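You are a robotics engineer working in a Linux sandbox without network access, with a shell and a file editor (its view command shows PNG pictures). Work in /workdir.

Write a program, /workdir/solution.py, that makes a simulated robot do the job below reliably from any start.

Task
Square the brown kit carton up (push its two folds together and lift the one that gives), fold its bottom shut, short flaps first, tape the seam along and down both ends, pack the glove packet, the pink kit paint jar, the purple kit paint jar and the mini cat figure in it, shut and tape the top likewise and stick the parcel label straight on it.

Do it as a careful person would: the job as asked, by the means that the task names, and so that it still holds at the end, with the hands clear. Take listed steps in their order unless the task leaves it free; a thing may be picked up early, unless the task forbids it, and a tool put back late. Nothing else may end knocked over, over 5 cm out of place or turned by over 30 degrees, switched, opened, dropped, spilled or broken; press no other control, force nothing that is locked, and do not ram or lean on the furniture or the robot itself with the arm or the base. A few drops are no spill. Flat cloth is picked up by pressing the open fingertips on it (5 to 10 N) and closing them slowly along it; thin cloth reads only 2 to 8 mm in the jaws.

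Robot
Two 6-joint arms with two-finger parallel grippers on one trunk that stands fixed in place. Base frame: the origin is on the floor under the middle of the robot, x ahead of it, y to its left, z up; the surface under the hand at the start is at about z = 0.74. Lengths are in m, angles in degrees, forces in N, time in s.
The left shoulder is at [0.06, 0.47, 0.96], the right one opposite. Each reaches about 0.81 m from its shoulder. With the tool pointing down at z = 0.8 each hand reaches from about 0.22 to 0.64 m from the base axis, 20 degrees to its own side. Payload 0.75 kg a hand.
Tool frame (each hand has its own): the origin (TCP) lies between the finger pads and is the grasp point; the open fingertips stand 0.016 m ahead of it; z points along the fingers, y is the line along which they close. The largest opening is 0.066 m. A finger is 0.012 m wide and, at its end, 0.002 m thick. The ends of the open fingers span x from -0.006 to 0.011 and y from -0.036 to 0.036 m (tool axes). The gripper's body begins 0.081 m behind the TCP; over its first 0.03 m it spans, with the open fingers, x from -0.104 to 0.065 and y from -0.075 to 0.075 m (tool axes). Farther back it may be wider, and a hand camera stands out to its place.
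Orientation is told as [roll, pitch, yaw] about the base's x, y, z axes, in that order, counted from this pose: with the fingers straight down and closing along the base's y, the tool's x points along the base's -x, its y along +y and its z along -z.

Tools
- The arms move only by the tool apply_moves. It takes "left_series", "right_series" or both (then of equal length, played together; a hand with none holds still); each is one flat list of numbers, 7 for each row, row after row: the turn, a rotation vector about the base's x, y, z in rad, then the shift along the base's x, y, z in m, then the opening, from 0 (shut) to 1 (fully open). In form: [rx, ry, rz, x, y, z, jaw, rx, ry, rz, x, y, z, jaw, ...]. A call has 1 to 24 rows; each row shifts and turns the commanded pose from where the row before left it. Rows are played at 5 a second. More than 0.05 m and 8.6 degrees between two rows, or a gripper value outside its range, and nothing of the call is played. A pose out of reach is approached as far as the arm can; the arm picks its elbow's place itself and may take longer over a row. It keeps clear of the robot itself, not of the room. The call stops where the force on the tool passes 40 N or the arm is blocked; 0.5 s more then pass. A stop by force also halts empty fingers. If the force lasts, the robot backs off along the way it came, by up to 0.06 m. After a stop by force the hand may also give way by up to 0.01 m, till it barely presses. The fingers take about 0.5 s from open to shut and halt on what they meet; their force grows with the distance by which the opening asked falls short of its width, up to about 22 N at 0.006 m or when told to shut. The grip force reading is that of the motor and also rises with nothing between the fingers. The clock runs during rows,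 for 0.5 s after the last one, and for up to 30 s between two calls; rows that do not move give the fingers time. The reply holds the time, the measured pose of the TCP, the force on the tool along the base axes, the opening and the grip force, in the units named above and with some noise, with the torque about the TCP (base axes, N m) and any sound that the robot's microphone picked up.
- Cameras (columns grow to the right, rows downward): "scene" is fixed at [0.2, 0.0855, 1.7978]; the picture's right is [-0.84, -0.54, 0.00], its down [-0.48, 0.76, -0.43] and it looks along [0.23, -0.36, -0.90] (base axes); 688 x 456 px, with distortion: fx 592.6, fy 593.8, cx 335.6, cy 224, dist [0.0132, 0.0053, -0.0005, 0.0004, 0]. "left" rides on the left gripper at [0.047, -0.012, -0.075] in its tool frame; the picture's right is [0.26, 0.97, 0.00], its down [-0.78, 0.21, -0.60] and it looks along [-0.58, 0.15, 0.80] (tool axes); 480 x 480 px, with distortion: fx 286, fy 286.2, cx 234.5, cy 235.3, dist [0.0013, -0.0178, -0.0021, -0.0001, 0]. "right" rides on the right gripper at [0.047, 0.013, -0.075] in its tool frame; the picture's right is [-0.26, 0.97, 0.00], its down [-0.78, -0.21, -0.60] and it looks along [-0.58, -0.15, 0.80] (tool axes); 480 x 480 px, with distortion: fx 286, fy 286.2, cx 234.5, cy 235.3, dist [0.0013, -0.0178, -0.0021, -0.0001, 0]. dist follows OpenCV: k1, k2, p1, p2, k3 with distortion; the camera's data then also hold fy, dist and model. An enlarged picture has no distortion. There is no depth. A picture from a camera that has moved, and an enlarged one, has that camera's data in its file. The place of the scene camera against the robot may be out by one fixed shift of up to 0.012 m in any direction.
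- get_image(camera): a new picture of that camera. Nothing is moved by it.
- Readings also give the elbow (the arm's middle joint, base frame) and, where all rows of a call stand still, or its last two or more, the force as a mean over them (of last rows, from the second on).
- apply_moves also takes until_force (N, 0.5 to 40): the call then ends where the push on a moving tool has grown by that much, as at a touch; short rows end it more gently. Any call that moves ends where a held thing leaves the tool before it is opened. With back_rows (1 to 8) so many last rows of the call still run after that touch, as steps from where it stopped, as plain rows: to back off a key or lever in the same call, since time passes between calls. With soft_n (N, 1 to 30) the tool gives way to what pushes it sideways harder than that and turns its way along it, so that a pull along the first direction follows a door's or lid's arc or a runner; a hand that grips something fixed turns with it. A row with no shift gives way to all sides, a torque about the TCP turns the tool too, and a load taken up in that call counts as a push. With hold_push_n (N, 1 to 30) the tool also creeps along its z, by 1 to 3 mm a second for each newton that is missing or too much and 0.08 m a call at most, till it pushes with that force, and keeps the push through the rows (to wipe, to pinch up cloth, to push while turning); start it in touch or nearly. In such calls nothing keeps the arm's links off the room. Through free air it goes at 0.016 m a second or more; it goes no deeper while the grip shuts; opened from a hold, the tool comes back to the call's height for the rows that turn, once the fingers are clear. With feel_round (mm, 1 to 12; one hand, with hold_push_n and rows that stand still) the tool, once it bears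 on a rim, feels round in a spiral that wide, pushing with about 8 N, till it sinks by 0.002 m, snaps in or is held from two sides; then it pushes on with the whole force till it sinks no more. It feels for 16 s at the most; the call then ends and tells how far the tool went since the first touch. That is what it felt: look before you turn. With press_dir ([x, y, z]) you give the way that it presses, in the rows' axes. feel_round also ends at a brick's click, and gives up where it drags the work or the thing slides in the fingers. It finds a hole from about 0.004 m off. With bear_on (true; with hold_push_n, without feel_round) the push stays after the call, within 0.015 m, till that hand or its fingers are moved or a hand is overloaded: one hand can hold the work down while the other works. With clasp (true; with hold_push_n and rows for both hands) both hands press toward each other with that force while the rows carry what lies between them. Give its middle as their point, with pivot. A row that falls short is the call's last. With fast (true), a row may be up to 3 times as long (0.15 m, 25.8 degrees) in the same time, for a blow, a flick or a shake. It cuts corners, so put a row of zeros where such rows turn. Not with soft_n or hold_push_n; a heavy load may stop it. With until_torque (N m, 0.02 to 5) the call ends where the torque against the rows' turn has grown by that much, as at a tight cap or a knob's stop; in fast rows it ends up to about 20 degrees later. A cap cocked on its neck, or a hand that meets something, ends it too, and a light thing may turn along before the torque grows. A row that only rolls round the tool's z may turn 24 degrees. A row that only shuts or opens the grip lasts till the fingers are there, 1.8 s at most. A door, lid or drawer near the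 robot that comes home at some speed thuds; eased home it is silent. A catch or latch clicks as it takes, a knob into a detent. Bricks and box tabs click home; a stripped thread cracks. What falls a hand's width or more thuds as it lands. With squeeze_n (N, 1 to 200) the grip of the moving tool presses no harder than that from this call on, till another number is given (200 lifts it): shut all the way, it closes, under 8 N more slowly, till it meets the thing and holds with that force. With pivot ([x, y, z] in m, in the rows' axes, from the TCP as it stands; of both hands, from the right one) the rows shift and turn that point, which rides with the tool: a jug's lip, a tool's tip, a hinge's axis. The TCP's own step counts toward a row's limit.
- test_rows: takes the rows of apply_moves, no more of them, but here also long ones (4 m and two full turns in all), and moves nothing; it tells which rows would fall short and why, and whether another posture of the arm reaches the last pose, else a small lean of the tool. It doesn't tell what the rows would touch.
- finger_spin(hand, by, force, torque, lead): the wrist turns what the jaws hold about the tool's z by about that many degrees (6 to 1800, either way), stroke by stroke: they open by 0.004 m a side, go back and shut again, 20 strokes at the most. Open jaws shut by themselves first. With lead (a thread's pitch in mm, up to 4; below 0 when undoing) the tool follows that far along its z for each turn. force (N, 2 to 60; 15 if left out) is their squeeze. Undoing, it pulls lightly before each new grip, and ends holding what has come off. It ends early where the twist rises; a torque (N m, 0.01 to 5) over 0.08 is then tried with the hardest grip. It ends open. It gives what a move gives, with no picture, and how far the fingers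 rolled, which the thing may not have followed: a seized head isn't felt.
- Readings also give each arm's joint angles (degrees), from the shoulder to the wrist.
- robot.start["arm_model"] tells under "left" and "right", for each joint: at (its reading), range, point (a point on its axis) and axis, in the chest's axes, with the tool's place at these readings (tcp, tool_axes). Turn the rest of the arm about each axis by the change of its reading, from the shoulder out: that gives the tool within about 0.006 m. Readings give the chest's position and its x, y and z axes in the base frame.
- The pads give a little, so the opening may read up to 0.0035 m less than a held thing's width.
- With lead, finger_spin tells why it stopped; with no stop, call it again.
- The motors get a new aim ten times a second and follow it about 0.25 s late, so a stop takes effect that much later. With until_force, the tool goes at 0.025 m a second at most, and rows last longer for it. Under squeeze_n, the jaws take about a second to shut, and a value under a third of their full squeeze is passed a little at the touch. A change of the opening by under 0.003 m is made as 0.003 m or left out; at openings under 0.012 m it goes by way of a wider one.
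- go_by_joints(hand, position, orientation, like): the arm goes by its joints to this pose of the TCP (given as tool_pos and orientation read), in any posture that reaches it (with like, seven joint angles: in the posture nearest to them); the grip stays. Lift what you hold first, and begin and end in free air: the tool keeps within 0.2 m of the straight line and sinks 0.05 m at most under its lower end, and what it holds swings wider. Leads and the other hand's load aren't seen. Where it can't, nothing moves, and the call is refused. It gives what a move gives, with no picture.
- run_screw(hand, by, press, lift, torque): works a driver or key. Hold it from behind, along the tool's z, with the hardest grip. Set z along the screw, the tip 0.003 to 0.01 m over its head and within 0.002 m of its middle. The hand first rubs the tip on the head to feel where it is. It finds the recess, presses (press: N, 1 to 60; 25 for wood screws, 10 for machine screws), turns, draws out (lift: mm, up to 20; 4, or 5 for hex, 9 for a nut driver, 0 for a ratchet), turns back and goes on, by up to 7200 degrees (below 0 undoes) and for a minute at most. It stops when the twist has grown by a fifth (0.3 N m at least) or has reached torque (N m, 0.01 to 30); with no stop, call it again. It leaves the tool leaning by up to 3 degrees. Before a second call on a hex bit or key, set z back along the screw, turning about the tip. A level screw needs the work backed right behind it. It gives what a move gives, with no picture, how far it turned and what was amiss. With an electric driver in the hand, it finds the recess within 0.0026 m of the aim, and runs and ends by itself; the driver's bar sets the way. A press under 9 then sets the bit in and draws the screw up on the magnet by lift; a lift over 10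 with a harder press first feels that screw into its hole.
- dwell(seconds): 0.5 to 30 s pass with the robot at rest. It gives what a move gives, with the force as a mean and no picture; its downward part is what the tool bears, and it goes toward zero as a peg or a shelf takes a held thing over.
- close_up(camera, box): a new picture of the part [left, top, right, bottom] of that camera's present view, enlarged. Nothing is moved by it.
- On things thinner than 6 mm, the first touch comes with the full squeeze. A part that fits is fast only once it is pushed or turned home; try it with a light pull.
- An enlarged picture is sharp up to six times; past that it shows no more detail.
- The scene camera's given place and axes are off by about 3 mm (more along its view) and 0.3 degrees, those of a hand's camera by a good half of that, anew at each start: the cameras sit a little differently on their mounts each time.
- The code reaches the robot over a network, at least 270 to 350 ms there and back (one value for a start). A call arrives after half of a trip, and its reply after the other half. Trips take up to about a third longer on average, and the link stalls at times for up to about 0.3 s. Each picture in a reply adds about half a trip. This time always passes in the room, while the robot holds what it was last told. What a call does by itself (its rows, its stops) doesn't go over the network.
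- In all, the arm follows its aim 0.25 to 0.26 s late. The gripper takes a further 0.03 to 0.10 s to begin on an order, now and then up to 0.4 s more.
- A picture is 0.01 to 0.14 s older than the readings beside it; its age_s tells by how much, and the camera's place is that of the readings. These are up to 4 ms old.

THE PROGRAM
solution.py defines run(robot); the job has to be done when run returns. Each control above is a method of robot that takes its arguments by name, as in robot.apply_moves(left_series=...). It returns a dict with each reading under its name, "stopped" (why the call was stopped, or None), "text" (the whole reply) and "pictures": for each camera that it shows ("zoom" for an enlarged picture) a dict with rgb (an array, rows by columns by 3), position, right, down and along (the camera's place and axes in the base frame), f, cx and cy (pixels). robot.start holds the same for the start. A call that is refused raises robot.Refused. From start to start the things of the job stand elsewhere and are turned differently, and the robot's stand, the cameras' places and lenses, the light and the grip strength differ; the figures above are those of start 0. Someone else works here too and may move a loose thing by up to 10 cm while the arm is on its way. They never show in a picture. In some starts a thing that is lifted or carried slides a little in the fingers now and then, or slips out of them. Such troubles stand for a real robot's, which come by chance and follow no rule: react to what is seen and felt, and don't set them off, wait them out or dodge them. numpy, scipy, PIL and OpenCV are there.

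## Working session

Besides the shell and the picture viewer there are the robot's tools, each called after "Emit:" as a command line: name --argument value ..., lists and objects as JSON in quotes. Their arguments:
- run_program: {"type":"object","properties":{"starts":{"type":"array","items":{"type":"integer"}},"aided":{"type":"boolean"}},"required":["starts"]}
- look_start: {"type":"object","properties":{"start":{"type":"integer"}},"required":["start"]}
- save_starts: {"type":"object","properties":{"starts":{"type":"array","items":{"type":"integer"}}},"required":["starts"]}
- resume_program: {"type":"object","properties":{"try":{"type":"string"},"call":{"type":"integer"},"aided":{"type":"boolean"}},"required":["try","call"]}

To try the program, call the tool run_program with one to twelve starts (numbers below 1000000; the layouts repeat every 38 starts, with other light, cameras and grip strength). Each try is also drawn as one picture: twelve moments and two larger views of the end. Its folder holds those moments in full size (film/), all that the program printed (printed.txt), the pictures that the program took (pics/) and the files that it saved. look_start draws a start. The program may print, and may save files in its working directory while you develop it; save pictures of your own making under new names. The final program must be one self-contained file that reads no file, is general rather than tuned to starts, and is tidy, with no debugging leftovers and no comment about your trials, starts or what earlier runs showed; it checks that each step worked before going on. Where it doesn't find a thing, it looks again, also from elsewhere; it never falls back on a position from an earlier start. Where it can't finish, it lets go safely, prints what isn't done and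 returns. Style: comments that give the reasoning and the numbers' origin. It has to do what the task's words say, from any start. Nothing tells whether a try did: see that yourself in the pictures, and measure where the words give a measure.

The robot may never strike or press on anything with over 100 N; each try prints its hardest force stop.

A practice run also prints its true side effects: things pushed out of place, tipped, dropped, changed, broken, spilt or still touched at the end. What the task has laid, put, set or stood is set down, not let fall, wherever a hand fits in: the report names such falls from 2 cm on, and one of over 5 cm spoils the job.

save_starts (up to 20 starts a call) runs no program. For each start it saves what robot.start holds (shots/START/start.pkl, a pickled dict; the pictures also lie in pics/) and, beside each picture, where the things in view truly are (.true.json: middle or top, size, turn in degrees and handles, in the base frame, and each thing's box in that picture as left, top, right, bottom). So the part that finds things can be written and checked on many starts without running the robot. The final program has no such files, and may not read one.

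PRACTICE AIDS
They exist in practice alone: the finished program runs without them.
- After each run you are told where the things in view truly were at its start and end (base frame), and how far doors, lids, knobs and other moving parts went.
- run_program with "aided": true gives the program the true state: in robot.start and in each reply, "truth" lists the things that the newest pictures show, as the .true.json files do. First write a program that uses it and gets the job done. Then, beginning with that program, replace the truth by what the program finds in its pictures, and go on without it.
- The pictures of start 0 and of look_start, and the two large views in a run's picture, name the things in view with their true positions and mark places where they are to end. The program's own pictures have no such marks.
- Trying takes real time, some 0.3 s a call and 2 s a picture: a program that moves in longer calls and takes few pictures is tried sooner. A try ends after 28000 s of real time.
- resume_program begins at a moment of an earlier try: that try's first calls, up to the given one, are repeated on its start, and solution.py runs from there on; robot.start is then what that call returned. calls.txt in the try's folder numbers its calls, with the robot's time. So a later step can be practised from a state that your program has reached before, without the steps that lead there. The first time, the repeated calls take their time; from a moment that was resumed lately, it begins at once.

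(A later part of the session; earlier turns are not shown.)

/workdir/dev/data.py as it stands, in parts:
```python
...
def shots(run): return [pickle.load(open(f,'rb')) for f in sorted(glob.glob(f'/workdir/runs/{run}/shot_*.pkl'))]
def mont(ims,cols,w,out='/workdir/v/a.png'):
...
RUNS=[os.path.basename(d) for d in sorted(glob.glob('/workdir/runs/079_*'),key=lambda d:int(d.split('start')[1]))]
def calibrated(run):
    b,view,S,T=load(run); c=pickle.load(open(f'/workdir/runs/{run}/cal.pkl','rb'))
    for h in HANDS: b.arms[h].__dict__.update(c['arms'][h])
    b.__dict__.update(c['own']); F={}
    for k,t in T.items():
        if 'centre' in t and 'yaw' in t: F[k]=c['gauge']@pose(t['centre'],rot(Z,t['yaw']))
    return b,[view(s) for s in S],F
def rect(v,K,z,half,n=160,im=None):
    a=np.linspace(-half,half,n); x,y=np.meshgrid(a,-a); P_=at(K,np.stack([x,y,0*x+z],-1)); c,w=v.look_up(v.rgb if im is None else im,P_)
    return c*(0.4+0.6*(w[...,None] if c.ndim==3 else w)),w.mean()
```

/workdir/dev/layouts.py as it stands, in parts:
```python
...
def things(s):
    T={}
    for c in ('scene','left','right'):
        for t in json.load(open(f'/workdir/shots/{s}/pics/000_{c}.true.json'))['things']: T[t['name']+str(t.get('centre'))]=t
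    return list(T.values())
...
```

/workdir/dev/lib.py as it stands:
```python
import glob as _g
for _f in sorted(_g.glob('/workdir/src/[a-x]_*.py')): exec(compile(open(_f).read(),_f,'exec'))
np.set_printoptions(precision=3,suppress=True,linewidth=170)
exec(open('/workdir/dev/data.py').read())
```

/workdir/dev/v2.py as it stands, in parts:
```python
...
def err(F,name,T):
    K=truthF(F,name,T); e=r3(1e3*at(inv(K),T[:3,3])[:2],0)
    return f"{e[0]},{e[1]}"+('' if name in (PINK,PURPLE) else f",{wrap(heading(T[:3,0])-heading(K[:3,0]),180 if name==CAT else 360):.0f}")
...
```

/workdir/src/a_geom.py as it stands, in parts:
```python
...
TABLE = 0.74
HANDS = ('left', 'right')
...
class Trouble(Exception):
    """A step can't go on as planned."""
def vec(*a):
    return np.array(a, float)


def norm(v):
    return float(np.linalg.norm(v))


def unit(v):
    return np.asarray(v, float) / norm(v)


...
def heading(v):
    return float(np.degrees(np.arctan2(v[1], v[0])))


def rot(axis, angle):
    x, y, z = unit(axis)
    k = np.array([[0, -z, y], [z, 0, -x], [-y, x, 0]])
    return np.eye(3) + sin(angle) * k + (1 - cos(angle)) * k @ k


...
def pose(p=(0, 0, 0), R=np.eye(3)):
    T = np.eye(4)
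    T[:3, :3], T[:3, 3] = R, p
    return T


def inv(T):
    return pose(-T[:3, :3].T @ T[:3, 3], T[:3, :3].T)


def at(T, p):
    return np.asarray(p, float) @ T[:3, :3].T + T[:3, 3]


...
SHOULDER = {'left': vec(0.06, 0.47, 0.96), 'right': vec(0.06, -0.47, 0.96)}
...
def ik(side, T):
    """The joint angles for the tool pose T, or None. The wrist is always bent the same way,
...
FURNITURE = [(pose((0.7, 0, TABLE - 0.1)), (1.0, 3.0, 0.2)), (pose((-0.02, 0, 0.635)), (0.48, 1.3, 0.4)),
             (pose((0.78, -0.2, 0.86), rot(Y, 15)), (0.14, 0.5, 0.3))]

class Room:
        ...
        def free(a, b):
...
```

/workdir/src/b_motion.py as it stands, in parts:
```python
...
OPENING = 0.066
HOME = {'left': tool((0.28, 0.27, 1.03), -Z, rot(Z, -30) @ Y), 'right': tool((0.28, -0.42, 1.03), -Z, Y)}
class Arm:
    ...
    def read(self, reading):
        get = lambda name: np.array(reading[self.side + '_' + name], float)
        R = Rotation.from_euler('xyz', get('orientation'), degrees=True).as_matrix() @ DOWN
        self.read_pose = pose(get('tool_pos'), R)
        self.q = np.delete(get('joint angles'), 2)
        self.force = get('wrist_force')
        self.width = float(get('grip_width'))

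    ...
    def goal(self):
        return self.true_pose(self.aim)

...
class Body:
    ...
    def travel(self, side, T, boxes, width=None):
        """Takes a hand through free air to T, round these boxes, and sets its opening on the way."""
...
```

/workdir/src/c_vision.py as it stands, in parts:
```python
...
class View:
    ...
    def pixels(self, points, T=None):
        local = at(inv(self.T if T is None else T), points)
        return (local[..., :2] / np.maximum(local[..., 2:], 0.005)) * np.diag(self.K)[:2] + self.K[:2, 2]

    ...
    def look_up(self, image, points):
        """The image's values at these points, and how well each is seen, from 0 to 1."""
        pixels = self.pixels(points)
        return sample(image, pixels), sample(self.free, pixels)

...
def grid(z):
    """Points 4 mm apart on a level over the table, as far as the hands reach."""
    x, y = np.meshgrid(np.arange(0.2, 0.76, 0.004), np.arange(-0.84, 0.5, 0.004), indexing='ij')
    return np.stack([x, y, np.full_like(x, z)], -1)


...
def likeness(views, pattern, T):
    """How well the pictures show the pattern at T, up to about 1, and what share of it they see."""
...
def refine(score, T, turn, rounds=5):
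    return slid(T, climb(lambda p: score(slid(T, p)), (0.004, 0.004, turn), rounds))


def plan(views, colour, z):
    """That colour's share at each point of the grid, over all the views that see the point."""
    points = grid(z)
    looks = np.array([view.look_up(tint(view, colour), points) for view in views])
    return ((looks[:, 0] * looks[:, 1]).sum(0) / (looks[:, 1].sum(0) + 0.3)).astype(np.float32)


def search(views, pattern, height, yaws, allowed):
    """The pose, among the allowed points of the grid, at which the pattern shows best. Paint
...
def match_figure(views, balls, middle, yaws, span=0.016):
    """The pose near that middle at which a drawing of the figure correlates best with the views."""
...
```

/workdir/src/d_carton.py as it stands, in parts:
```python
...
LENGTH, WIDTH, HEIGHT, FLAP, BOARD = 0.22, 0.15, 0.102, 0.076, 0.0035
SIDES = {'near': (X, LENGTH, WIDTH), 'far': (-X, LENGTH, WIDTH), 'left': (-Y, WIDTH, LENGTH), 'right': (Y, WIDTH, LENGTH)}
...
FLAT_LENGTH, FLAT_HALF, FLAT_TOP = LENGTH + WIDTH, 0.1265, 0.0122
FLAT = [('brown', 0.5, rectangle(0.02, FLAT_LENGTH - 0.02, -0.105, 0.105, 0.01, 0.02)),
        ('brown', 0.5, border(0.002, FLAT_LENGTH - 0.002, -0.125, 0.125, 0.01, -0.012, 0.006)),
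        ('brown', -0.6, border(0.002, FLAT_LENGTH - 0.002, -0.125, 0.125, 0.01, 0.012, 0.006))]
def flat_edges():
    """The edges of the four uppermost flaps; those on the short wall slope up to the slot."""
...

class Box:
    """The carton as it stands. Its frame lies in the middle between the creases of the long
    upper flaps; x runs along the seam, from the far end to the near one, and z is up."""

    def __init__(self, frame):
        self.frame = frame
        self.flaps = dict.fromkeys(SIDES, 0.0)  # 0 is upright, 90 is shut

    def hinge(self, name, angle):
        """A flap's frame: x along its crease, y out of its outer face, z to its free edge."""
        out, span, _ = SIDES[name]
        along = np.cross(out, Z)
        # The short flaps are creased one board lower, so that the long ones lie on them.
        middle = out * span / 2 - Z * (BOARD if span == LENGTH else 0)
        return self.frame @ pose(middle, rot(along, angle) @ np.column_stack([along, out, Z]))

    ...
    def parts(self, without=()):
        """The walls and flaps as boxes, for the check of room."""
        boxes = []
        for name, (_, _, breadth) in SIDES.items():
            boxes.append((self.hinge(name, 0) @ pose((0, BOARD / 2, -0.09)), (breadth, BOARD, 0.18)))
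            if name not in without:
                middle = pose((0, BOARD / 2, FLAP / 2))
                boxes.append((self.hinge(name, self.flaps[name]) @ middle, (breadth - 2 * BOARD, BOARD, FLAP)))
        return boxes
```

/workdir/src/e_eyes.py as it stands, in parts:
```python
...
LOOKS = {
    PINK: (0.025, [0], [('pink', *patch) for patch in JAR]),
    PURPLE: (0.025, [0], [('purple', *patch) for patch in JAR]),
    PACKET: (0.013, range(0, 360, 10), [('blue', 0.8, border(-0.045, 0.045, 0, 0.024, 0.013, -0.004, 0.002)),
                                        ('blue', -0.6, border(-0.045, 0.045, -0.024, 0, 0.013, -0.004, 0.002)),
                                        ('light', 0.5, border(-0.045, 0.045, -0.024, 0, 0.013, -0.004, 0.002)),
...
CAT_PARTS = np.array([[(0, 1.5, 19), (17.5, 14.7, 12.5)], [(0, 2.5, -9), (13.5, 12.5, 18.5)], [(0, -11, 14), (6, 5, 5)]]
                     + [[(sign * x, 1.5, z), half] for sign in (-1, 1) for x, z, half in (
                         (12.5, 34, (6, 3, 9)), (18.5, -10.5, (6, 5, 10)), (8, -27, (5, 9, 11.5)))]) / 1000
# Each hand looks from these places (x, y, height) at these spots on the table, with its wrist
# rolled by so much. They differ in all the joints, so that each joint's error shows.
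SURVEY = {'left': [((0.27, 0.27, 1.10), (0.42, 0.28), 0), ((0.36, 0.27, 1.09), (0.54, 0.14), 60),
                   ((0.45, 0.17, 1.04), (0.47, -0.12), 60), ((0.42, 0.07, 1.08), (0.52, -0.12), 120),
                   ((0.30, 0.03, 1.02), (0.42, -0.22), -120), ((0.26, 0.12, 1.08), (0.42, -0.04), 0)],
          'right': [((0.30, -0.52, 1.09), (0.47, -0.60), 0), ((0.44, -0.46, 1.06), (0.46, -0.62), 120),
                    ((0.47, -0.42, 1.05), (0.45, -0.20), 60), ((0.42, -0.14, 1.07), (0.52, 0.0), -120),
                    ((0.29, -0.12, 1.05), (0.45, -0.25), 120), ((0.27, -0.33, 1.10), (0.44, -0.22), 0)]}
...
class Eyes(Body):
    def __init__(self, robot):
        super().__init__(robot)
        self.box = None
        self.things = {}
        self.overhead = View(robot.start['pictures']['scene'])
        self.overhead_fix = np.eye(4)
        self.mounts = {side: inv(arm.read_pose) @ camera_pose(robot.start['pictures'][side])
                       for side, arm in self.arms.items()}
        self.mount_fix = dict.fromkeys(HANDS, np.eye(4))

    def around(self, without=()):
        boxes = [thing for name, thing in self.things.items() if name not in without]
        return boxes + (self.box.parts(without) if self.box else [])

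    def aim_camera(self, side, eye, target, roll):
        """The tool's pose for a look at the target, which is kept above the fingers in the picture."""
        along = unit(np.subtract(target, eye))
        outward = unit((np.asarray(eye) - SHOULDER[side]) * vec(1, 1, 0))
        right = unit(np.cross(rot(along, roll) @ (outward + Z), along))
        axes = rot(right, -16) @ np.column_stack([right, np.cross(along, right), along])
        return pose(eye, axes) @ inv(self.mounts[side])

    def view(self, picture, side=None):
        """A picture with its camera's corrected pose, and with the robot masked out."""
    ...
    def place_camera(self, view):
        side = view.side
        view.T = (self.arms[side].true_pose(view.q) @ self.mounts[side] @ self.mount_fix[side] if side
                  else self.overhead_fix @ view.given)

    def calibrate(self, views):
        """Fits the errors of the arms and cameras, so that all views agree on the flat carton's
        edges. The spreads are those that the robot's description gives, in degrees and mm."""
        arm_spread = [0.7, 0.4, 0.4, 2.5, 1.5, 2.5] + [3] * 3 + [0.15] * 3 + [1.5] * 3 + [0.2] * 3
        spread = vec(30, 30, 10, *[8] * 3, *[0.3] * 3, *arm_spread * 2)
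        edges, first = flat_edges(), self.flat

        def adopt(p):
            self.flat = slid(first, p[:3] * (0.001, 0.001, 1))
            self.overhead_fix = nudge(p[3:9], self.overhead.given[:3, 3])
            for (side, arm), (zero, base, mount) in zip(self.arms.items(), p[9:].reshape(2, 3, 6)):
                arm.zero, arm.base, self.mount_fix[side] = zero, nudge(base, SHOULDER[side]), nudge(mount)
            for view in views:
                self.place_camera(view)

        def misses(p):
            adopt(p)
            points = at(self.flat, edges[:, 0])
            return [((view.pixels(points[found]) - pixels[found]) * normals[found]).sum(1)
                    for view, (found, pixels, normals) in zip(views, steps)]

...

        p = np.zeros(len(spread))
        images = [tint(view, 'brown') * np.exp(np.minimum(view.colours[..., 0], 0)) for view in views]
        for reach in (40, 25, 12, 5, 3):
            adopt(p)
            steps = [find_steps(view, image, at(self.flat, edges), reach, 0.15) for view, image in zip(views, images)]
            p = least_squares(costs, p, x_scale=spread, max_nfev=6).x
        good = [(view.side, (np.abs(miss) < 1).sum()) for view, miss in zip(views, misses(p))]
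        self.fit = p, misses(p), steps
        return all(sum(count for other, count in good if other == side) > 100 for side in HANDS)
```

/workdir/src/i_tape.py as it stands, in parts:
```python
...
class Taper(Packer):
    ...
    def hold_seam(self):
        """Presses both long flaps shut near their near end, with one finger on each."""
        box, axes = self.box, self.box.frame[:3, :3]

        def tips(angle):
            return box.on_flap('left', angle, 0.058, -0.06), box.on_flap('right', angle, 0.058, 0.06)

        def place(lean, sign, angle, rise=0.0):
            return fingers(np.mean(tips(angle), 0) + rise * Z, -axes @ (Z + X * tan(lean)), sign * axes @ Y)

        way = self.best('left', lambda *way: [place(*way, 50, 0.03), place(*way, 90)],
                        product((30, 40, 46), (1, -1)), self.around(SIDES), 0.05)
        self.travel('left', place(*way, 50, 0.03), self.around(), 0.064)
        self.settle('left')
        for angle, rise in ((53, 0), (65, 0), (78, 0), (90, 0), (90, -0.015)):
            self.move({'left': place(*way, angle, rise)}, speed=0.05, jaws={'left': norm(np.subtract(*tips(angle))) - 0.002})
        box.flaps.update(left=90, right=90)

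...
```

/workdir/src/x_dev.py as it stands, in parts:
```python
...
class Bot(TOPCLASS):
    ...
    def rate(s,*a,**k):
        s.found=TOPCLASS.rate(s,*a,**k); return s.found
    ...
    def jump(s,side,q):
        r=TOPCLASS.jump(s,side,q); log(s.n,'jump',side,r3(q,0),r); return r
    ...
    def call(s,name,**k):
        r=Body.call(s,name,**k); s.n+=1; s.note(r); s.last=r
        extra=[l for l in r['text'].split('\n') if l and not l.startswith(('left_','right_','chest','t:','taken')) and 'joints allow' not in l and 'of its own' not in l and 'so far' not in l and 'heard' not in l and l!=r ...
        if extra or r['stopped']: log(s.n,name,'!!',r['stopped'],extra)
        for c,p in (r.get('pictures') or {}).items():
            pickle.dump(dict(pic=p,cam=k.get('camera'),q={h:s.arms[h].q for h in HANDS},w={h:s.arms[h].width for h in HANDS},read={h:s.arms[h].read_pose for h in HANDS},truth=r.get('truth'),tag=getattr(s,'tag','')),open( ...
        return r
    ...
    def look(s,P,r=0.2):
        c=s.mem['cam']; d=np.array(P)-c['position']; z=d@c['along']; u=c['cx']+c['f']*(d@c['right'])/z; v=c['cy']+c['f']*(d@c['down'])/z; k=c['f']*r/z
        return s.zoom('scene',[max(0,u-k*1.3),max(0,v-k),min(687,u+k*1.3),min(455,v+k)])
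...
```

View /workdir/v/a.png

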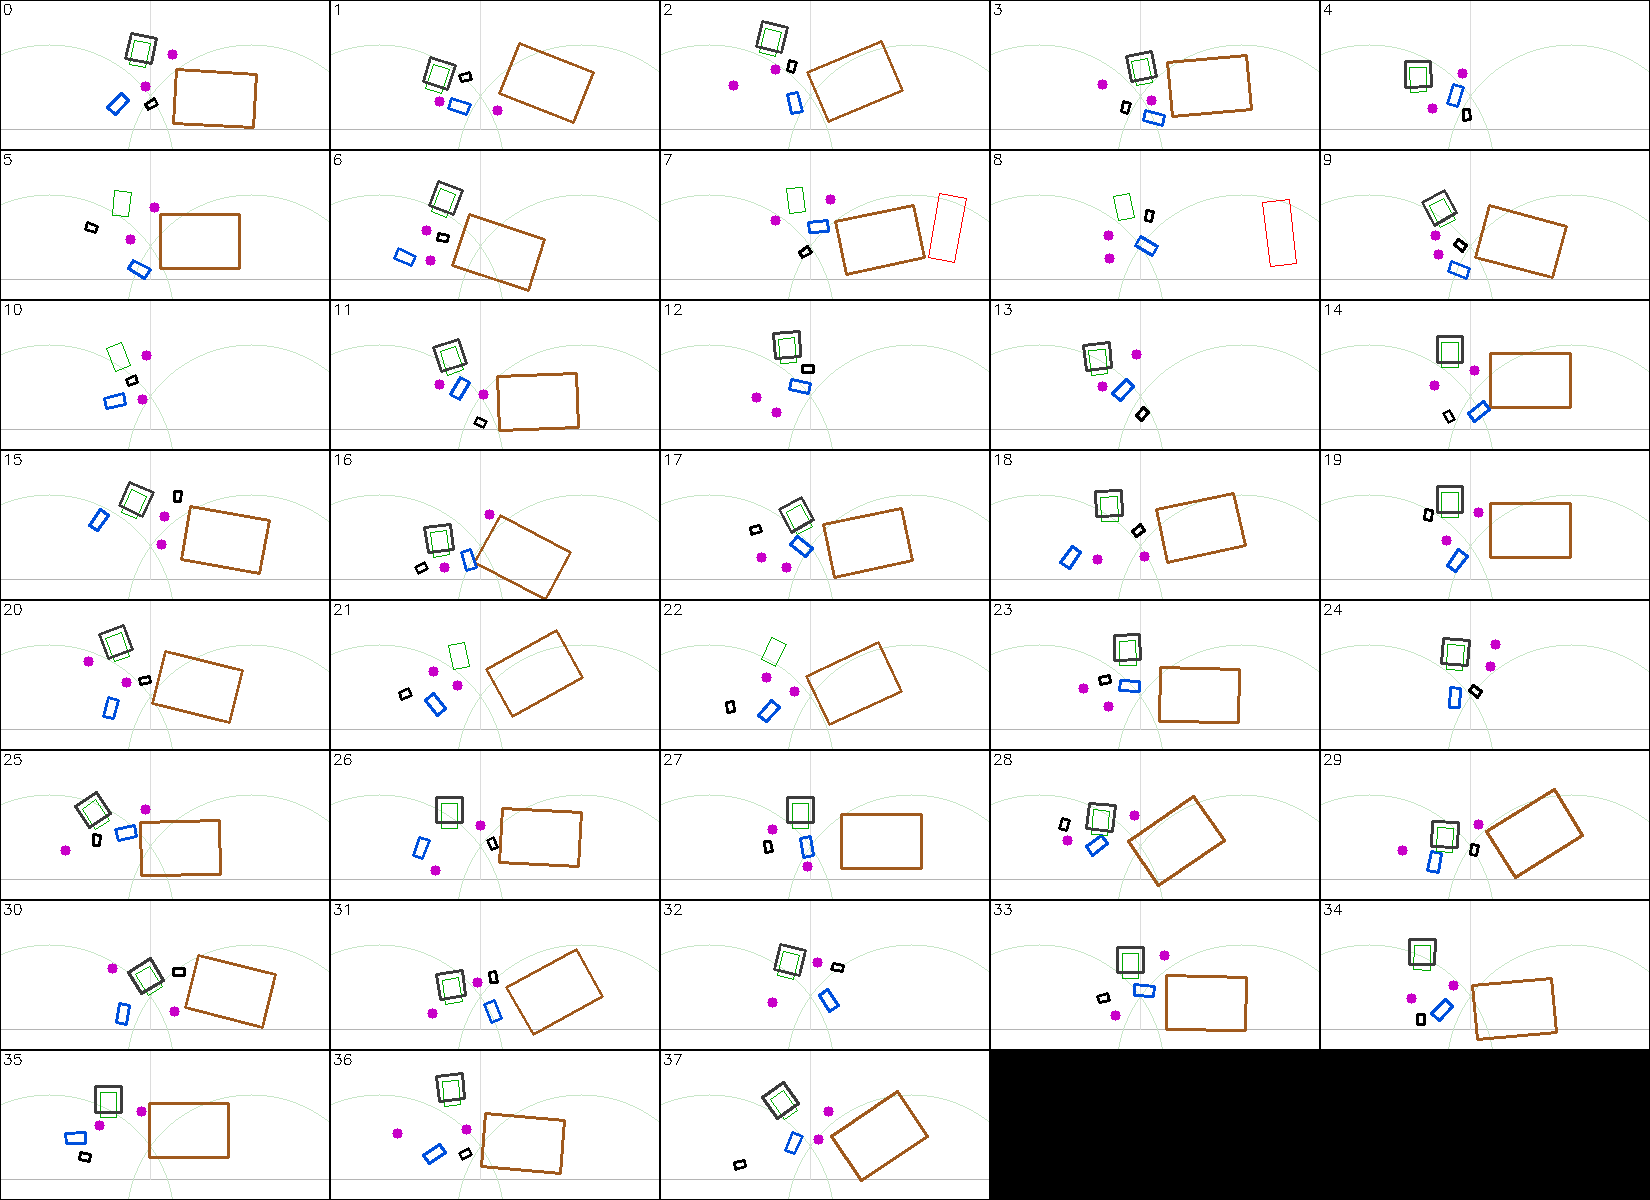

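```bash
cd /workdir; for r in 052 053 054 055; do echo "#### $r"; d=$(ls -d runs/${r}*); awk '/^def run/{p=1} p' $d/solution.py | cut -c1-300; done; ls runs/079_start35 | head -20; cat runs/053*/log.txt | cut -c1-170 | tail -40
```

```text
#### 052
def run(robot):
    b=Bot(robot,STATE); C=V(0.38,-0.07,0.9); W=Wf(b)
    bx=Box(true_rim(b,'back bottom flap','left') if not DRY else pose(V(0.375,-0.08,0.917),rot(Z,100))); K=bx.frame; K[2,3]=0.917
    def T(th,o,off=0):
        side,a0,a1,yh=o; a=np.interp(th,(45,128),(a0,a1))
        z=K[:3,:3]@-(Z+X*np.tan(np.radians(a))+Y*np.tan(np.radians(side)))
        return hand(bx.on_flap('near',th,0.05,0.02,off),z,K[:3,:3]@rot(Z,yh)@X)
    o=(10,20,5,0)
    def A(tag): log(tag,b.truth['left bottom flap']['now'],b.truth['left wall']['now'],r3(b.left.lag*1e3,0),r3(b.left.force,0))
    b.go('left',T(60,o,0.01)); b.settle('left')
    for top,hold in ((110,0),(110,25),(140,0),(140,0),(140,25),(165,0)):
        b.go('left',[T(th,o) for th in np.linspace(70,top,6)],speed=0.06); b.by('left',-0.008*Z); A(f'top {top}')
        if hold: b.call('dwell',seconds=hold); A('held')
        b.go('left',[T(th,o) for th in np.linspace(top,55,6)],speed=0.06); A('   rest')
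    b.call('dwell',seconds=20); A('later')
    b.by('left',0.08*Z); W('up'); b.ck('near'); b.look(C,0.25)
#### 053
def run(robot):
    b=Bot(robot,STATE); C=V(0.38,-0.07,0.9); W=Wf(b)
    K0=pose(V(0.378,-0.088,0.917),rot(Z,102))
    def see():
        b.look(C,0.25); b.box.frame=rim2(b,b.box.frame); b.box.frame[2,3]=0.917
    b.box=Box(K0); b.box.flaps.update(near=87,left=-6,right=-12)
    b.let_go('right'); b.travel('right',tool((0.4,-0.35,1.05),-Z,Y),b.around()); see()
    b.pinch('left'); W('pinch'); see()
    b.fold_short('right','far',0.0); W('far'); b.travel('right',tool((0.35,-0.38,1.05),-Z,Y),b.around()); see(); b.ck('shorts')
#### 054
def run(robot):
    b=Bot(robot,STATE); C=V(0.39,-0.1,0.9); W=Wf(b)
    K0=pose(V(0.37,-0.089,0.917),rot(Z,102)); K1=pose(V(0.40,-0.11,0.917),rot(Z,150))
    def see():
        b.look(C,0.25); b.box.frame=rim2(b,b.box.frame); b.box.frame[2,3]=0.917
    b.box=Box(K0); b.box.flaps.update(near=87,far=85,left=-6,right=-12)
    b.let_go('left'); see(); K0=b.box.frame; b.pinch('left',K1@inv(K0)); H=inv(K0)@b.left.goal; b.box.frame=K1
    b.go('left',[between(K0,K1,s)@H for s in (0.33,0.66,1)],speed=0.08); b.let_go('left'); see(); b.ck('turned')
    b.fold_long(); W('long'); see(); b.ck('long')
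#### 055
def run(robot):
    b=Bot(robot,STATE); C=V(0.39,-0.1,0.9); W=Wf(b)
    K1=pose(V(0.401,-0.106,0.917),rot(Z,149))
    def see():
        b.look(C,0.25); b.box.frame=rim2(b,b.box.frame); b.box.frame[2,3]=0.917
    b.box=Box(K1); b.box.flaps.update(near=85,far=80,left=-6,right=-12)
    paths={}
    for side,name in (('left','near'),('right','far')):
        out=SIDES[name][0]
        def poses(aside, lean, turn, angles=(157, 120, 80), off=0.0):
            return [fingers(b.box.on_flap(name, angle, 0.04, 0, off),-K1[:3, :3] @ (Z + out * tan(np.interp(angle, (80, 157), (lean, -5))) + Y * tan(aside)),K1[:3, :3] @ rot(Z, turn) @ X) for angle in angles]
        way=b.best(side,poses,P((-30,-20,-10,0,10,20,30),(0,10,20),range(0,360,30)),b.around(['near','far']),beside=paths.get('left'))
        paths[side]=poses(*way,(85,100,115,130,142,152,157,157)); b.travel(side,poses(*way,[75],0.02)[0],b.around(),0)
    b.settle(*HANDS); b.trace(paths,after=b.watch); b.call('dwell',seconds=8); b.watch(); b.look(C,0.25)
    b.move({h:paths[h][3::-1]+[shifted(paths[h][0],0.1*Z)] for h in HANDS},speed=0.08); b.watch()
    b.box.flaps.update(near=95,far=95); see(); b.ck('flat')
    b.fold_long(); W('long'); see(); b.ck('long')
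cal.pkl
calls.txt
ck_survey.pkl
film
film.png
log.txt
pics
printed.txt
shot_003.pkl
shot_004.pkl
shot_005.pkl
shot_007.pkl
shot_009.pkl
shot_011.pkl
shot_013.pkl
shot_016.pkl
shot_018.pkl
shot_021.pkl
shot_023.pkl
shot_025.pkl
rim [0.374, -0.09, 0.917] 102 ['front', 'back', 'left', 'right']
best left (40, -1) [0.005, 0.005] [45, 44, 38, 29, 65, 144]
pinch L [-3, -1, -7] R [0, -5, -2]
183  bb=-5.7 bt=0.8 back=92.6 fb=-12.7 lb=86.5 lt=1.3 left=87.4 rb=0.6 right=87.4 [([0.296, -0.102, 0.867], -78.0, 90)]
rim [0.371, -0.09, 0.918] 102 ['front', 'back', 'left', 'right']
best right (10, 15, 0) [0.005, 0.092] [46, 20, 99, -11, 55, 33]
189 L [-3, 0, -5] R [1, -1, 0] bb=-6 fb=-13 lb=86 lw=87 rb=2
190 L [-1, 1, -5] R [4, -4, 1] bb=-6 fb=-13 lb=86 lw=87 rb=10
191 L [-1, 2, -6] R [6, -6, 2] bb=-6 fb=-13 lb=86 lw=87 rb=22
192 L [-1, 1, -5] R [7, -5, 2] bb=-6 fb=-13 lb=86 lw=87 rb=38
193 L [-2, 1, -5] R [7, -5, 3] bb=-6 fb=-13 lb=86 lw=87 rb=51
194 L [-2, 1, -5] R [7, -4, 4] bb=-6 fb=-13 lb=86 lw=87 rb=62
195 L [-3, 0, -5] R [7, -4, 4] bb=-6 fb=-13 lb=86 lw=87 rb=71
196 L [-3, 0, -4] R [6, -2, 6] bb=-6 fb=-13 lb=86 lw=87 rb=78
197 L [-4, -1, -4] R [5, -2, 6] bb=-7 fb=-13 lb=85 lw=87 rb=89
198 L [-4, -1, -4] R [3, -2, 6] bb=-7 fb=-13 lb=85 lw=87 rb=102
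199 L [-4, -1, -4] R [2, -1, 3] bb=-6 fb=-13 lb=85 lw=87 rb=120
200 L [-5, -1, -4] R [0, 2, 3] bb=-6 fb=-13 lb=85 lw=87 rb=131
201 L [-5, -1, -4] R [0, 2, 2] bb=-6 fb=-13 lb=85 rb=141
202 L [-4, -1, -3] R [-1, 2, 2] bb=-6 fb=-13 lb=85 rb=150
far L [-4, -1, -3] R [1, -2, 0]
204  bb=-6.7 bt=0.8 back=92.9 fb=-12.7 lb=85.1 lt=1.3 left=87.1 rb=80.1 right=87.1 [([0.295, -0.1, 0.867], -78.0, 88)]
rim [0.37, -0.089, 0.921] 102 ['front', 'back', 'left', 'right']
CK shorts 206
```

```bash
cd /workdir; cp -r src src_old; python3 - <<'EOF'
import re
s=open('src/e_eyes.py').read()
head_old=s[:s.index('JAR = [')]
head='''# ---------------------------------------------------------------- finding things

PACKET, PINK, PURPLE, CAT, FEEDER, GUN = 'glove packet', 'pink jar', 'purple jar', 'cat figure', 'label feeder', 'tape gun'
SIZES = {PACKET: (0.09, 0.048, 0.026), PINK: (0.048, 0.048, 0.05), PURPLE: (0.048, 0.048, 0.05), CAT: (0.048, 0.031, 0.077),
         FEEDER: (0.12, 0.145, 0.077), GUN: (0.31, 0.13, 0.06)}
MIDDLES = {FEEDER: (0, 0.014, -0.0375), GUN: (-0.035, -0.009, 0)}  # where they aren't at the frame's origin
'''
s=s.replace(head_old,head)
s=s.replace('''# Each hand looks from''','''# The scores from which a match is believed, about midway between true and false ones.
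SURE = {PINK: 0.5, PURPLE: 0.5, PACKET: 0.33, FEEDER: 0.4, GUN: 0.33, CAT: 0.28}
# Each hand looks from''')
s=s.replace("self.things = {}\n","self.places = {}  # the frames of the loose things on the table\n")
s=s.replace('''        boxes = [thing for name, thing in self.things.items() if name not in without]
''','''        boxes = [(frame @ pose(MIDDLES.get(name, (0, 0, 0))), SIZES[name])
                 for name, frame in self.places.items() if name not in without]
''')
s=s.replace('''    def calibrate(self, views):''','''    def look(self, camera):
        return self.view(self.call('get_image', camera=camera)['pictures'][camera], camera if camera in HANDS else None)

    def look_down(self, middle, radius):
        """An enlarged part of the scene camera's picture."""
        half = self.overhead.K[0, 0] * radius / norm(middle - self.overhead.T[:3, 3]) * vec(1.3, 1)
        corners = np.clip(self.overhead.pixels(middle) + [-half, half], 0, np.subtract(self.overhead.free.shape[::-1], 1))
        return self.view(self.call('close_up', camera='scene', box=corners.astype(int).ravel().tolist())['pictures']['zoom'])

    def go_home(self, *sides):
        for side in sides:
            self.travel(side, HOME[side], self.around())

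    def look_round(self, side, stations):
        """Views from those of these stations that the hand has room for."""
        views = []
        for eye, target, roll in stations:
            T = self.aim_camera(side, eye, (*target, TABLE), roll)
            if self.rate(side, [[T]], self.around(), OPENING)[0] > 0.012:
                self.travel(side, T, self.around(), OPENING)
                views.append(self.look(side))
        self.go_home(side)
        return views

    def look_everywhere(self):
        views = [self.look('scene'), self.look_down(vec(0.45, -0.23, TABLE), 0.25), self.look_down(vec(0.45, 0.17, 0.77), 0.22)]
        return views + [view for side in HANDS for view in self.look_round(side, SURVEY[side])]

    def match(self, name, views, near=vec(0.45, 0, 0), radius=1.0):
        """The score and the frame of a thing's best match within that distance from a point."""
        points = grid(TABLE + 0.03)
        allowed = (np.linalg.norm((points - near)[..., :2], axis=-1) < radius) & (points[..., 0] < 0.69)
        if name != CAT:
            height, yaws, pattern = LOOKS[name]
            score = lambda T: likeness(views, pattern, T)[0]
            frame = refine(score, search(views, pattern, TABLE + height, yaws, allowed), 3)
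            return score(frame), frame
        # Drawing the cat is slow, so it is only tried where something grey stands up from the table.
        for other in set(self.places) - {CAT}:
            local = at(inv(self.places[other]), points) - MIDDLES.get(other, 0)
            allowed &= (np.abs(local) - np.divide(SIZES[other], 2))[..., :2].max(-1) > 0.008
        relief = np.prod([plan(views, 'relief', TABLE + z) for z in (0.03, 0.045, 0.06)], 0) ** (1 / 3)
        relief = (relief + 1e-6) * (allowed & (points[..., 0] > 0.26) & (points[..., 0] < 0.67))
        peaks = np.argwhere((relief == ndimage.maximum_filter(relief, 9)) & (relief > 0))
        matches = [(0, pose(near))]
        for i, j in sorted(peaks, key=lambda peak: -relief[tuple(peak)])[:4 if radius > 0.03 else 1]:
            middle = vec(*(points[i, j] if radius > 0.03 else near)[:2], TABLE + SIZES[CAT][2] / 2)
            score, frame = match_figure(views, CAT_PARTS, middle, range(0, 360, 15), 0.02)
            matches.append((score * (0.5 + 0.5 * relief[i, j] / relief.max()), frame))
        return max(matches, key=lambda match: match[0])

    def survey(self):
        """Finds everything, and with it the errors of the arms and cameras."""
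        for side in HANDS + HANDS:  # one hand may be in the other's way at first
            if norm(self.arms[side].goal[:3, 3] - HOME[side][:3, 3]) > 0.001:
                self.jump(side, ik(side, HOME[side]))
        for _ in range(3):
            views = self.look_everywhere()
            # Only the scene camera is well placed as yet, so its wide picture counts four times.
            flat = search(views[:1] * 3 + views, FLAT, TABLE, range(-150, -29, 5), grid(0)[..., 0] < 0.66)
            if self.calibrate(views[1:], flat):
                break
        else:
            raise Trouble('the flat carton is not to be seen')
        self.place_camera(views[0])
        for name in (FEEDER, GUN, PINK, PURPLE, PACKET, CAT):
            score, self.places[name] = self.match(name, views)
            if score < SURE[name]:
                self.find_again(name)

    def find_again(self, name):
        """Looks for a thing from several sides, first near its last place and then everywhere."""
        near = self.places[name][:3, 3]
        self.go_home(*HANDS)
        side = min(HANDS, key=lambda side: norm(near - SHOULDER[side]))
        back = unit((SHOULDER[side] - near) * vec(1, 1, 0))
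        eyes = [(near + far * rot(Z, aside) @ back, roll) for far in (0.07, 0.16) for aside, roll in ((-50, -40), (50, 40))]
        views = [self.look_down(near, 0.15)] + self.look_round(side, [((*eye[:2], 1.05), near[:2], roll) for eye, roll in eyes])
        score, frame = self.match(name, views, near, 0.14)
        if score < SURE[name]:
            score, frame = self.match(name, views + self.look_everywhere())
        if score < 0.6 * SURE[name]:
            raise Trouble(f'the {name} is not to be seen')
        self.places[name] = frame

    def check_place(self, side, name):
        """Looks at a thing from just over it and tells by how much its place was off."""
        old = self.places[name]
        score, frame = self.match(name, [self.look(side)], old[:3, 3], 0.02)
        if score < SURE[name]:
            self.find_again(name)
            return 1.0
        self.places[name] = frame
        return norm(frame[:3, 3] - old[:3, 3])

    def calibrate(self, views, first):''')
s=s.replace("edges, first = flat_edges(), self.flat\n","edges, self.box = flat_edges(), Tube(first)\n").replace("self.flat","self.box.frame")
s=s.replace("        self.fit = p, misses(p), steps\n","")
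open('src/e_eyes.py','w').write(s+'\n\n')

s=open('src/d_carton.py').read()
s=s.replace('''class Box:''','''class Tube:
    """The carton as it lies in the flat one's frame, with its short walls raised by an angle."""

    def __init__(self, frame, angle=2.0):
        self.frame, self.angle = frame, angle

    def on_wall(self, angle, radius, along):
        """A point on the outside of the short wall that is lifted."""
        return at(self.frame, vec(LENGTH, along, BOARD) + rot(Y, -angle) @ vec(radius, 0, -BOARD))

    def parts(self, without=()):
        """The walls, each with its flaps, as boxes."""
        raised, foot = rot(Y, -self.angle), BOARD * Z
        walls = {'under': (foot, np.eye(3), LENGTH, -1), 'upper': (foot + WIDTH * raised[:, 0], np.eye(3), LENGTH, 1),
                 'lifted': (foot + LENGTH * X, raised, WIDTH, -1), 'following': (foot, raised, WIDTH, 1)}
        return [(self.frame @ pose(start + R @ vec(span / 2, 0, out * BOARD / 2), R), (span, 2 * FLAT_HALF, BOARD))
                for name, (start, R, span, out) in walls.items() if name not in without]


class Box:''')
s=s.replace('''        boxes = []
        for name, (_, _, breadth) in SIDES.items():
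            boxes.append((self.hinge(name, 0) @ pose((0, BOARD / 2, -0.09)), (breadth, BOARD, 0.18)))''','''        boxes = []
        for name, (_, _, breadth) in SIDES.items():
            crease = self.hinge(name, 0)
            height = crease[2, 3] - TABLE
            boxes.append((crease @ pose((0, BOARD / 2, -height / 2)), (breadth, BOARD, height)))''')
open('src/d_carton.py','w').write(s)
s=open('src/a_geom.py').read()
s=s.replace("(pose((0.78, -0.2, 0.86), rot(Y, 15)), (0.14, 0.5, 0.3))","(pose((0.78, -0.2, 0.86), rot(Y, 15)), (0.14, 0.6, 0.3))")
open('src/a_geom.py','w').write(s)
EOF
cat > dev/v5.py <<'EOF'
__name__='x'; exec(open('/workdir/dev/v2.py').read())
for run in RUNS:
    b,W,F=calibrated(run); W0=[v for v in W if v.tag in ('zoom','survey')]+W[:1]; out=[run[4:]]; t0=time.time()
    for name in (FEEDER,GUN,PINK,PURPLE,PACKET,CAT):
        sc,b.places[name]=b.match(name,W0); out.append(f"| {name[:4]} {sc:.2f} {err(F,name,b.places[name])}")
        for v in W:
            if v.tag.startswith('hover') and (v.tag=='hover '+name or 'jar' in name and 'jar' in v.tag) and norm((v.T[:3,3]-b.places[name][:3,3])[:2])<0.13:
                sc,T=b.match(name,[v],b.places[name][:3,3],0.02); out.append(f"({sc:.2f} {err(F,name,T)})"); break
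    print(*out,round(time.time()-t0))
EOF
sed -i "s/b.__dict__.update(c\['own'\]); F={}/b.__dict__.update(c['own']); F={}/" dev/data.py; python3 dev/v5.py
```

```text
start1 | labe 0.68 1,8,-1 | tape 0.52 -2,1,3 | pink 0.83 -1,3 (0.91 -2,3) | purp 0.77 8,-2 (0.97 7,0) | glov 0.41 0,-7,-2 (0.92 0,-6,-0) | cat  0.27 268,168,-15 8
start4 | labe 0.72 2,4,0 | tape 0.59 -4,-2,2 | pink 0.88 -3,1 (0.96 -3,2) | purp 0.83 -1,-2 (0.96 -4,-4) | glov 0.84 2,0,-0 (0.94 5,0,-1) | cat  0.55 1,0,-3 (0.56 4,0,-3) 8
start8 | labe 0.68 3,1,-0 | tape 0.50 -4,2,-0 | pink 0.88 2,0 (0.96 3,1) | purp 0.90 1,-3 (0.97 2,-3) | glov 0.63 0,1,-0 (0.55 0,2,-0) | cat  0.40 -1,-3,-7 10
start12 | labe 0.71 2,1,0 | tape 0.56 -2,1,3 | pink 0.89 0,0 (0.97 -1,1) | purp 0.88 0,-1 (0.00 -10,12) | glov 0.73 -1,-1,0 (0.94 0,-1,0) | cat  0.43 2,0,-0 8
start15 | labe 0.70 2,3,-0 | tape 0.52 -2,3,3 | pink 0.88 -1,3 (0.95 0,1) | purp 0.84 -3,-1 (0.97 -4,-1) | glov 0.59 4,-1,-0 (0.89 7,0,-1) | cat  0.39 -1,-2,2 9
start16 | labe 0.69 1,3,-1 | tape 0.61 -3,1,1 | pink 0.87 2,1 (0.97 5,1) | purp 0.90 2,-1 | glov 0.52 1,-1,-1 (0.97 4,-1,-1) | cat  0.52 -1,-1,1 (0.59 -2,-4,1) 8
start21 | labe 0.74 0,-1,-0 | tape 0.57 1,3,4 | pink 0.88 0,0 (0.95 2,0) | purp 0.88 0,0 (0.93 2,0) | glov 0.53 2,0,0 (0.37 2,0,0) | cat  0.30 -2,5,7 (0.49 0,1,7) 8
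start24 | labe 0.60 2,1,0 | tape 0.49 0,5,-1 | pink 0.83 -1,0 | purp 0.85 -2,-1 | glov 0.61 0,1,-0 (0.69 -4,3,0) | cat  0.31 -1,-1,-7 (0.53 1,1,8) 10
start29 | labe 0.77 2,-3,1 | tape 0.57 0,1,3 | pink 0.91 2,1 (0.96 3,2) | purp 0.86 3,-2 (0.96 5,-3) | glov 0.64 -2,-4,1 (0.99 -2,-3,1) | cat  0.49 -3,-3,-4 (0.60 -3,-2,-4) 9
start30 | labe 0.69 -1,-2,0 | tape 0.47 2,1,-2 | pink 0.87 0,-2 (0.91 1,-2) | purp 0.83 2,-2 (0.94 2,-2) | glov 0.71 -3,-3,0 (0.91 -1,-4,0) | cat  0.34 0,-2,1 (0.34 3,-1,1) 9
start32 | labe 0.76 0,4,-1 | tape 0.53 -2,2,2 | pink 0.91 -1,2 (0.96 -3,3) | purp 0.83 -2,7 (0.95 1,5) | glov 0.77 -2,0,-0 (0.59 -2,1,0) | cat  0.27 -1,-2,-5 (0.46 -1,-2,-5) 9
start35 | labe 0.73 1,1,-0 | tape 0.66 0,2,2 | pink 0.91 1,0 | purp 0.87 1,-1 (0.97 2,-2) | glov 0.73 -1,-1,-0 (1.04 0,-3,-1) | cat  0.52 2,2,-7 (0.29 2,4,-7) 7
```

```bash
cd /workdir; python3 - <<'EOF'
exec(open('/workdir/dev/lib.py').read())
ims=[]
for run in RUNS[:8]:
    for s in shots(run):
        if s['tag']=='hover gun': ims.append(s['pic']['rgb'])
mont(ims,4,300)
EOF
```

```text
(no output)
```

View /workdir/v/a.png

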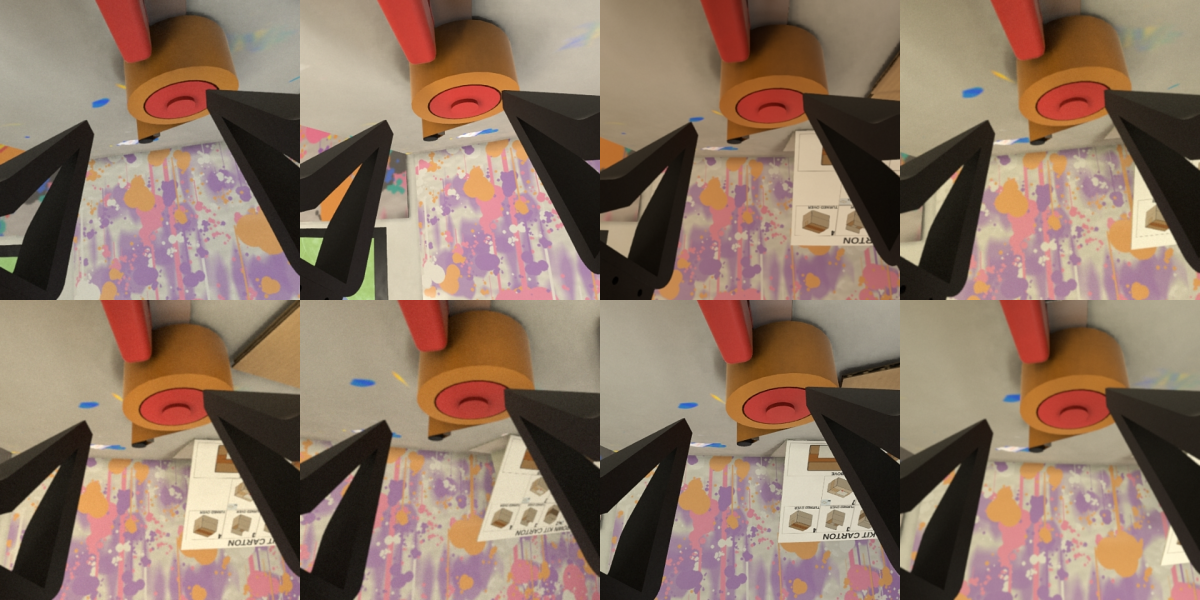

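```bash
cd /workdir; python3 - <<'EOF'
__name__='x'; exec(open('/workdir/dev/v2.py').read())
b,W,F=calibrated('079_start1'); W0=[v for v in W if v.tag in ('zoom','survey')]
K=F['mini cat figure']; ims=[]
for v in W0:
    im,w=rect(v,pose(K[:3,3]),0,0.07)
    if w>0.5: ims.append(im)
print(match_figure(W0,CAT_PARTS,K[:3,3],range(0,360,15),0.02)[0], [round(match_figure([v],CAT_PARTS,K[:3,3],[heading(K[:3,0])],0.003)[0],2) for v in W0])
for name in (FEEDER,GUN,PINK,PURPLE,PACKET): sc,b.places[name]=b.match(name,W0)
sc,K2=b.match(CAT,W0); print(K2[:3,3])
for v in W0:
    im,w=rect(v,pose(K2[:3,3]),0,0.07)
    if w>0.5: ims.append(im)
print([round(match_figure([v],CAT_PARTS,K2[:3,3],[heading(K2[:3,0])],0.003)[0],2) for v in W0])
M=np.prod([plan(W0,'relief',TABLE+h) for h in (0.03,0.045,0.06)],0)**(1/3)
ims.append(M[::-1,::-1][:,:200]*600)
mont(ims,6,200)
EOF
```

```text
0.2549881232356565 [np.float64(0.11), np.float64(0.11), np.float64(0.19), np.float64(0.17), np.float64(0.0), np.float64(0.0), np.float64(0.26), np.float64(0.13), np.float64(0.0), np.float64(0.0), np.float64(0.0), np.float64(0.35), np.float64(0.0), np.float64(0.0)]
[0.248 0.289 0.778]
[np.float64(0.0), np.float64(0.0), np.float64(0.28), np.float64(0.0), np.float64(0.0), np.float64(0.0), np.float64(0.0), np.float64(0.0), np.float64(0.0), np.float64(0.0), np.float64(0.0), np.float64(0.0), np.float64(0.0), np.float64(0.0)]
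```

View /workdir/v/a.png

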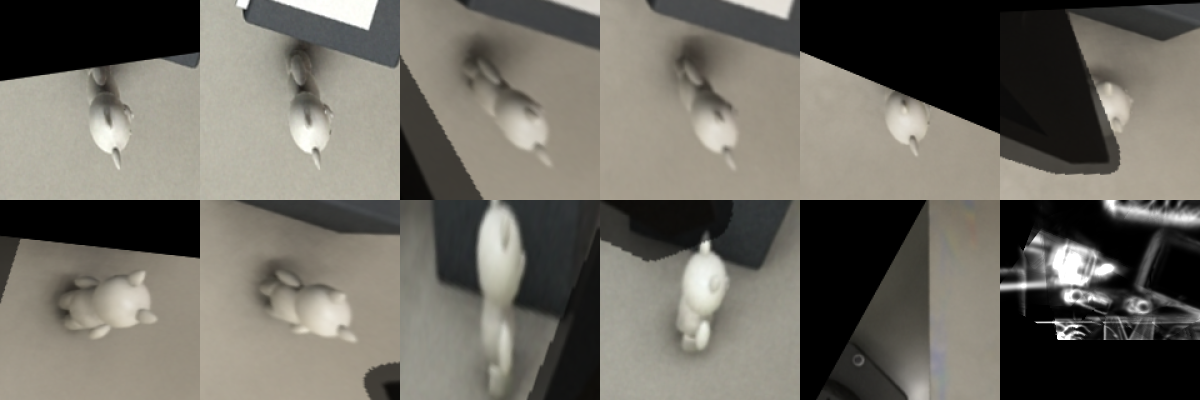

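```bash
cd /workdir; python3 - <<'EOF'
__name__='x'; exec(open('/workdir/dev/v2.py').read())
ims=[]
for run in RUNS[::2]:
    b,W,F=calibrated(run); W0=[v for v in W if v.tag in ('survey',)]+W[:1]
    x,y=np.meshgrid(np.arange(0.9,0.1,-0.004),np.arange(0.6,-0.9,-0.004),indexing='ij'); G=np.stack([x,y,0*x+TABLE],-1)
    L=[v.look_up(v.rgb,G) for v in W0]; im=sum(c*w[...,None] for c,w in L)/(sum(w for c,w in L)[...,None]+1e-3); im=np.ascontiguousarray(im)
    for yy in (0.47,0.25,0): im[::4,int((0.6-yy)/0.004)]=(0,255,0)
    for xx in (0.25,0.675): im[int((0.9-xx)/0.004),::4]=(0,255,0)
    ims.append(im)
mont(ims,3,500)
EOF
```

```text
(no output)
```

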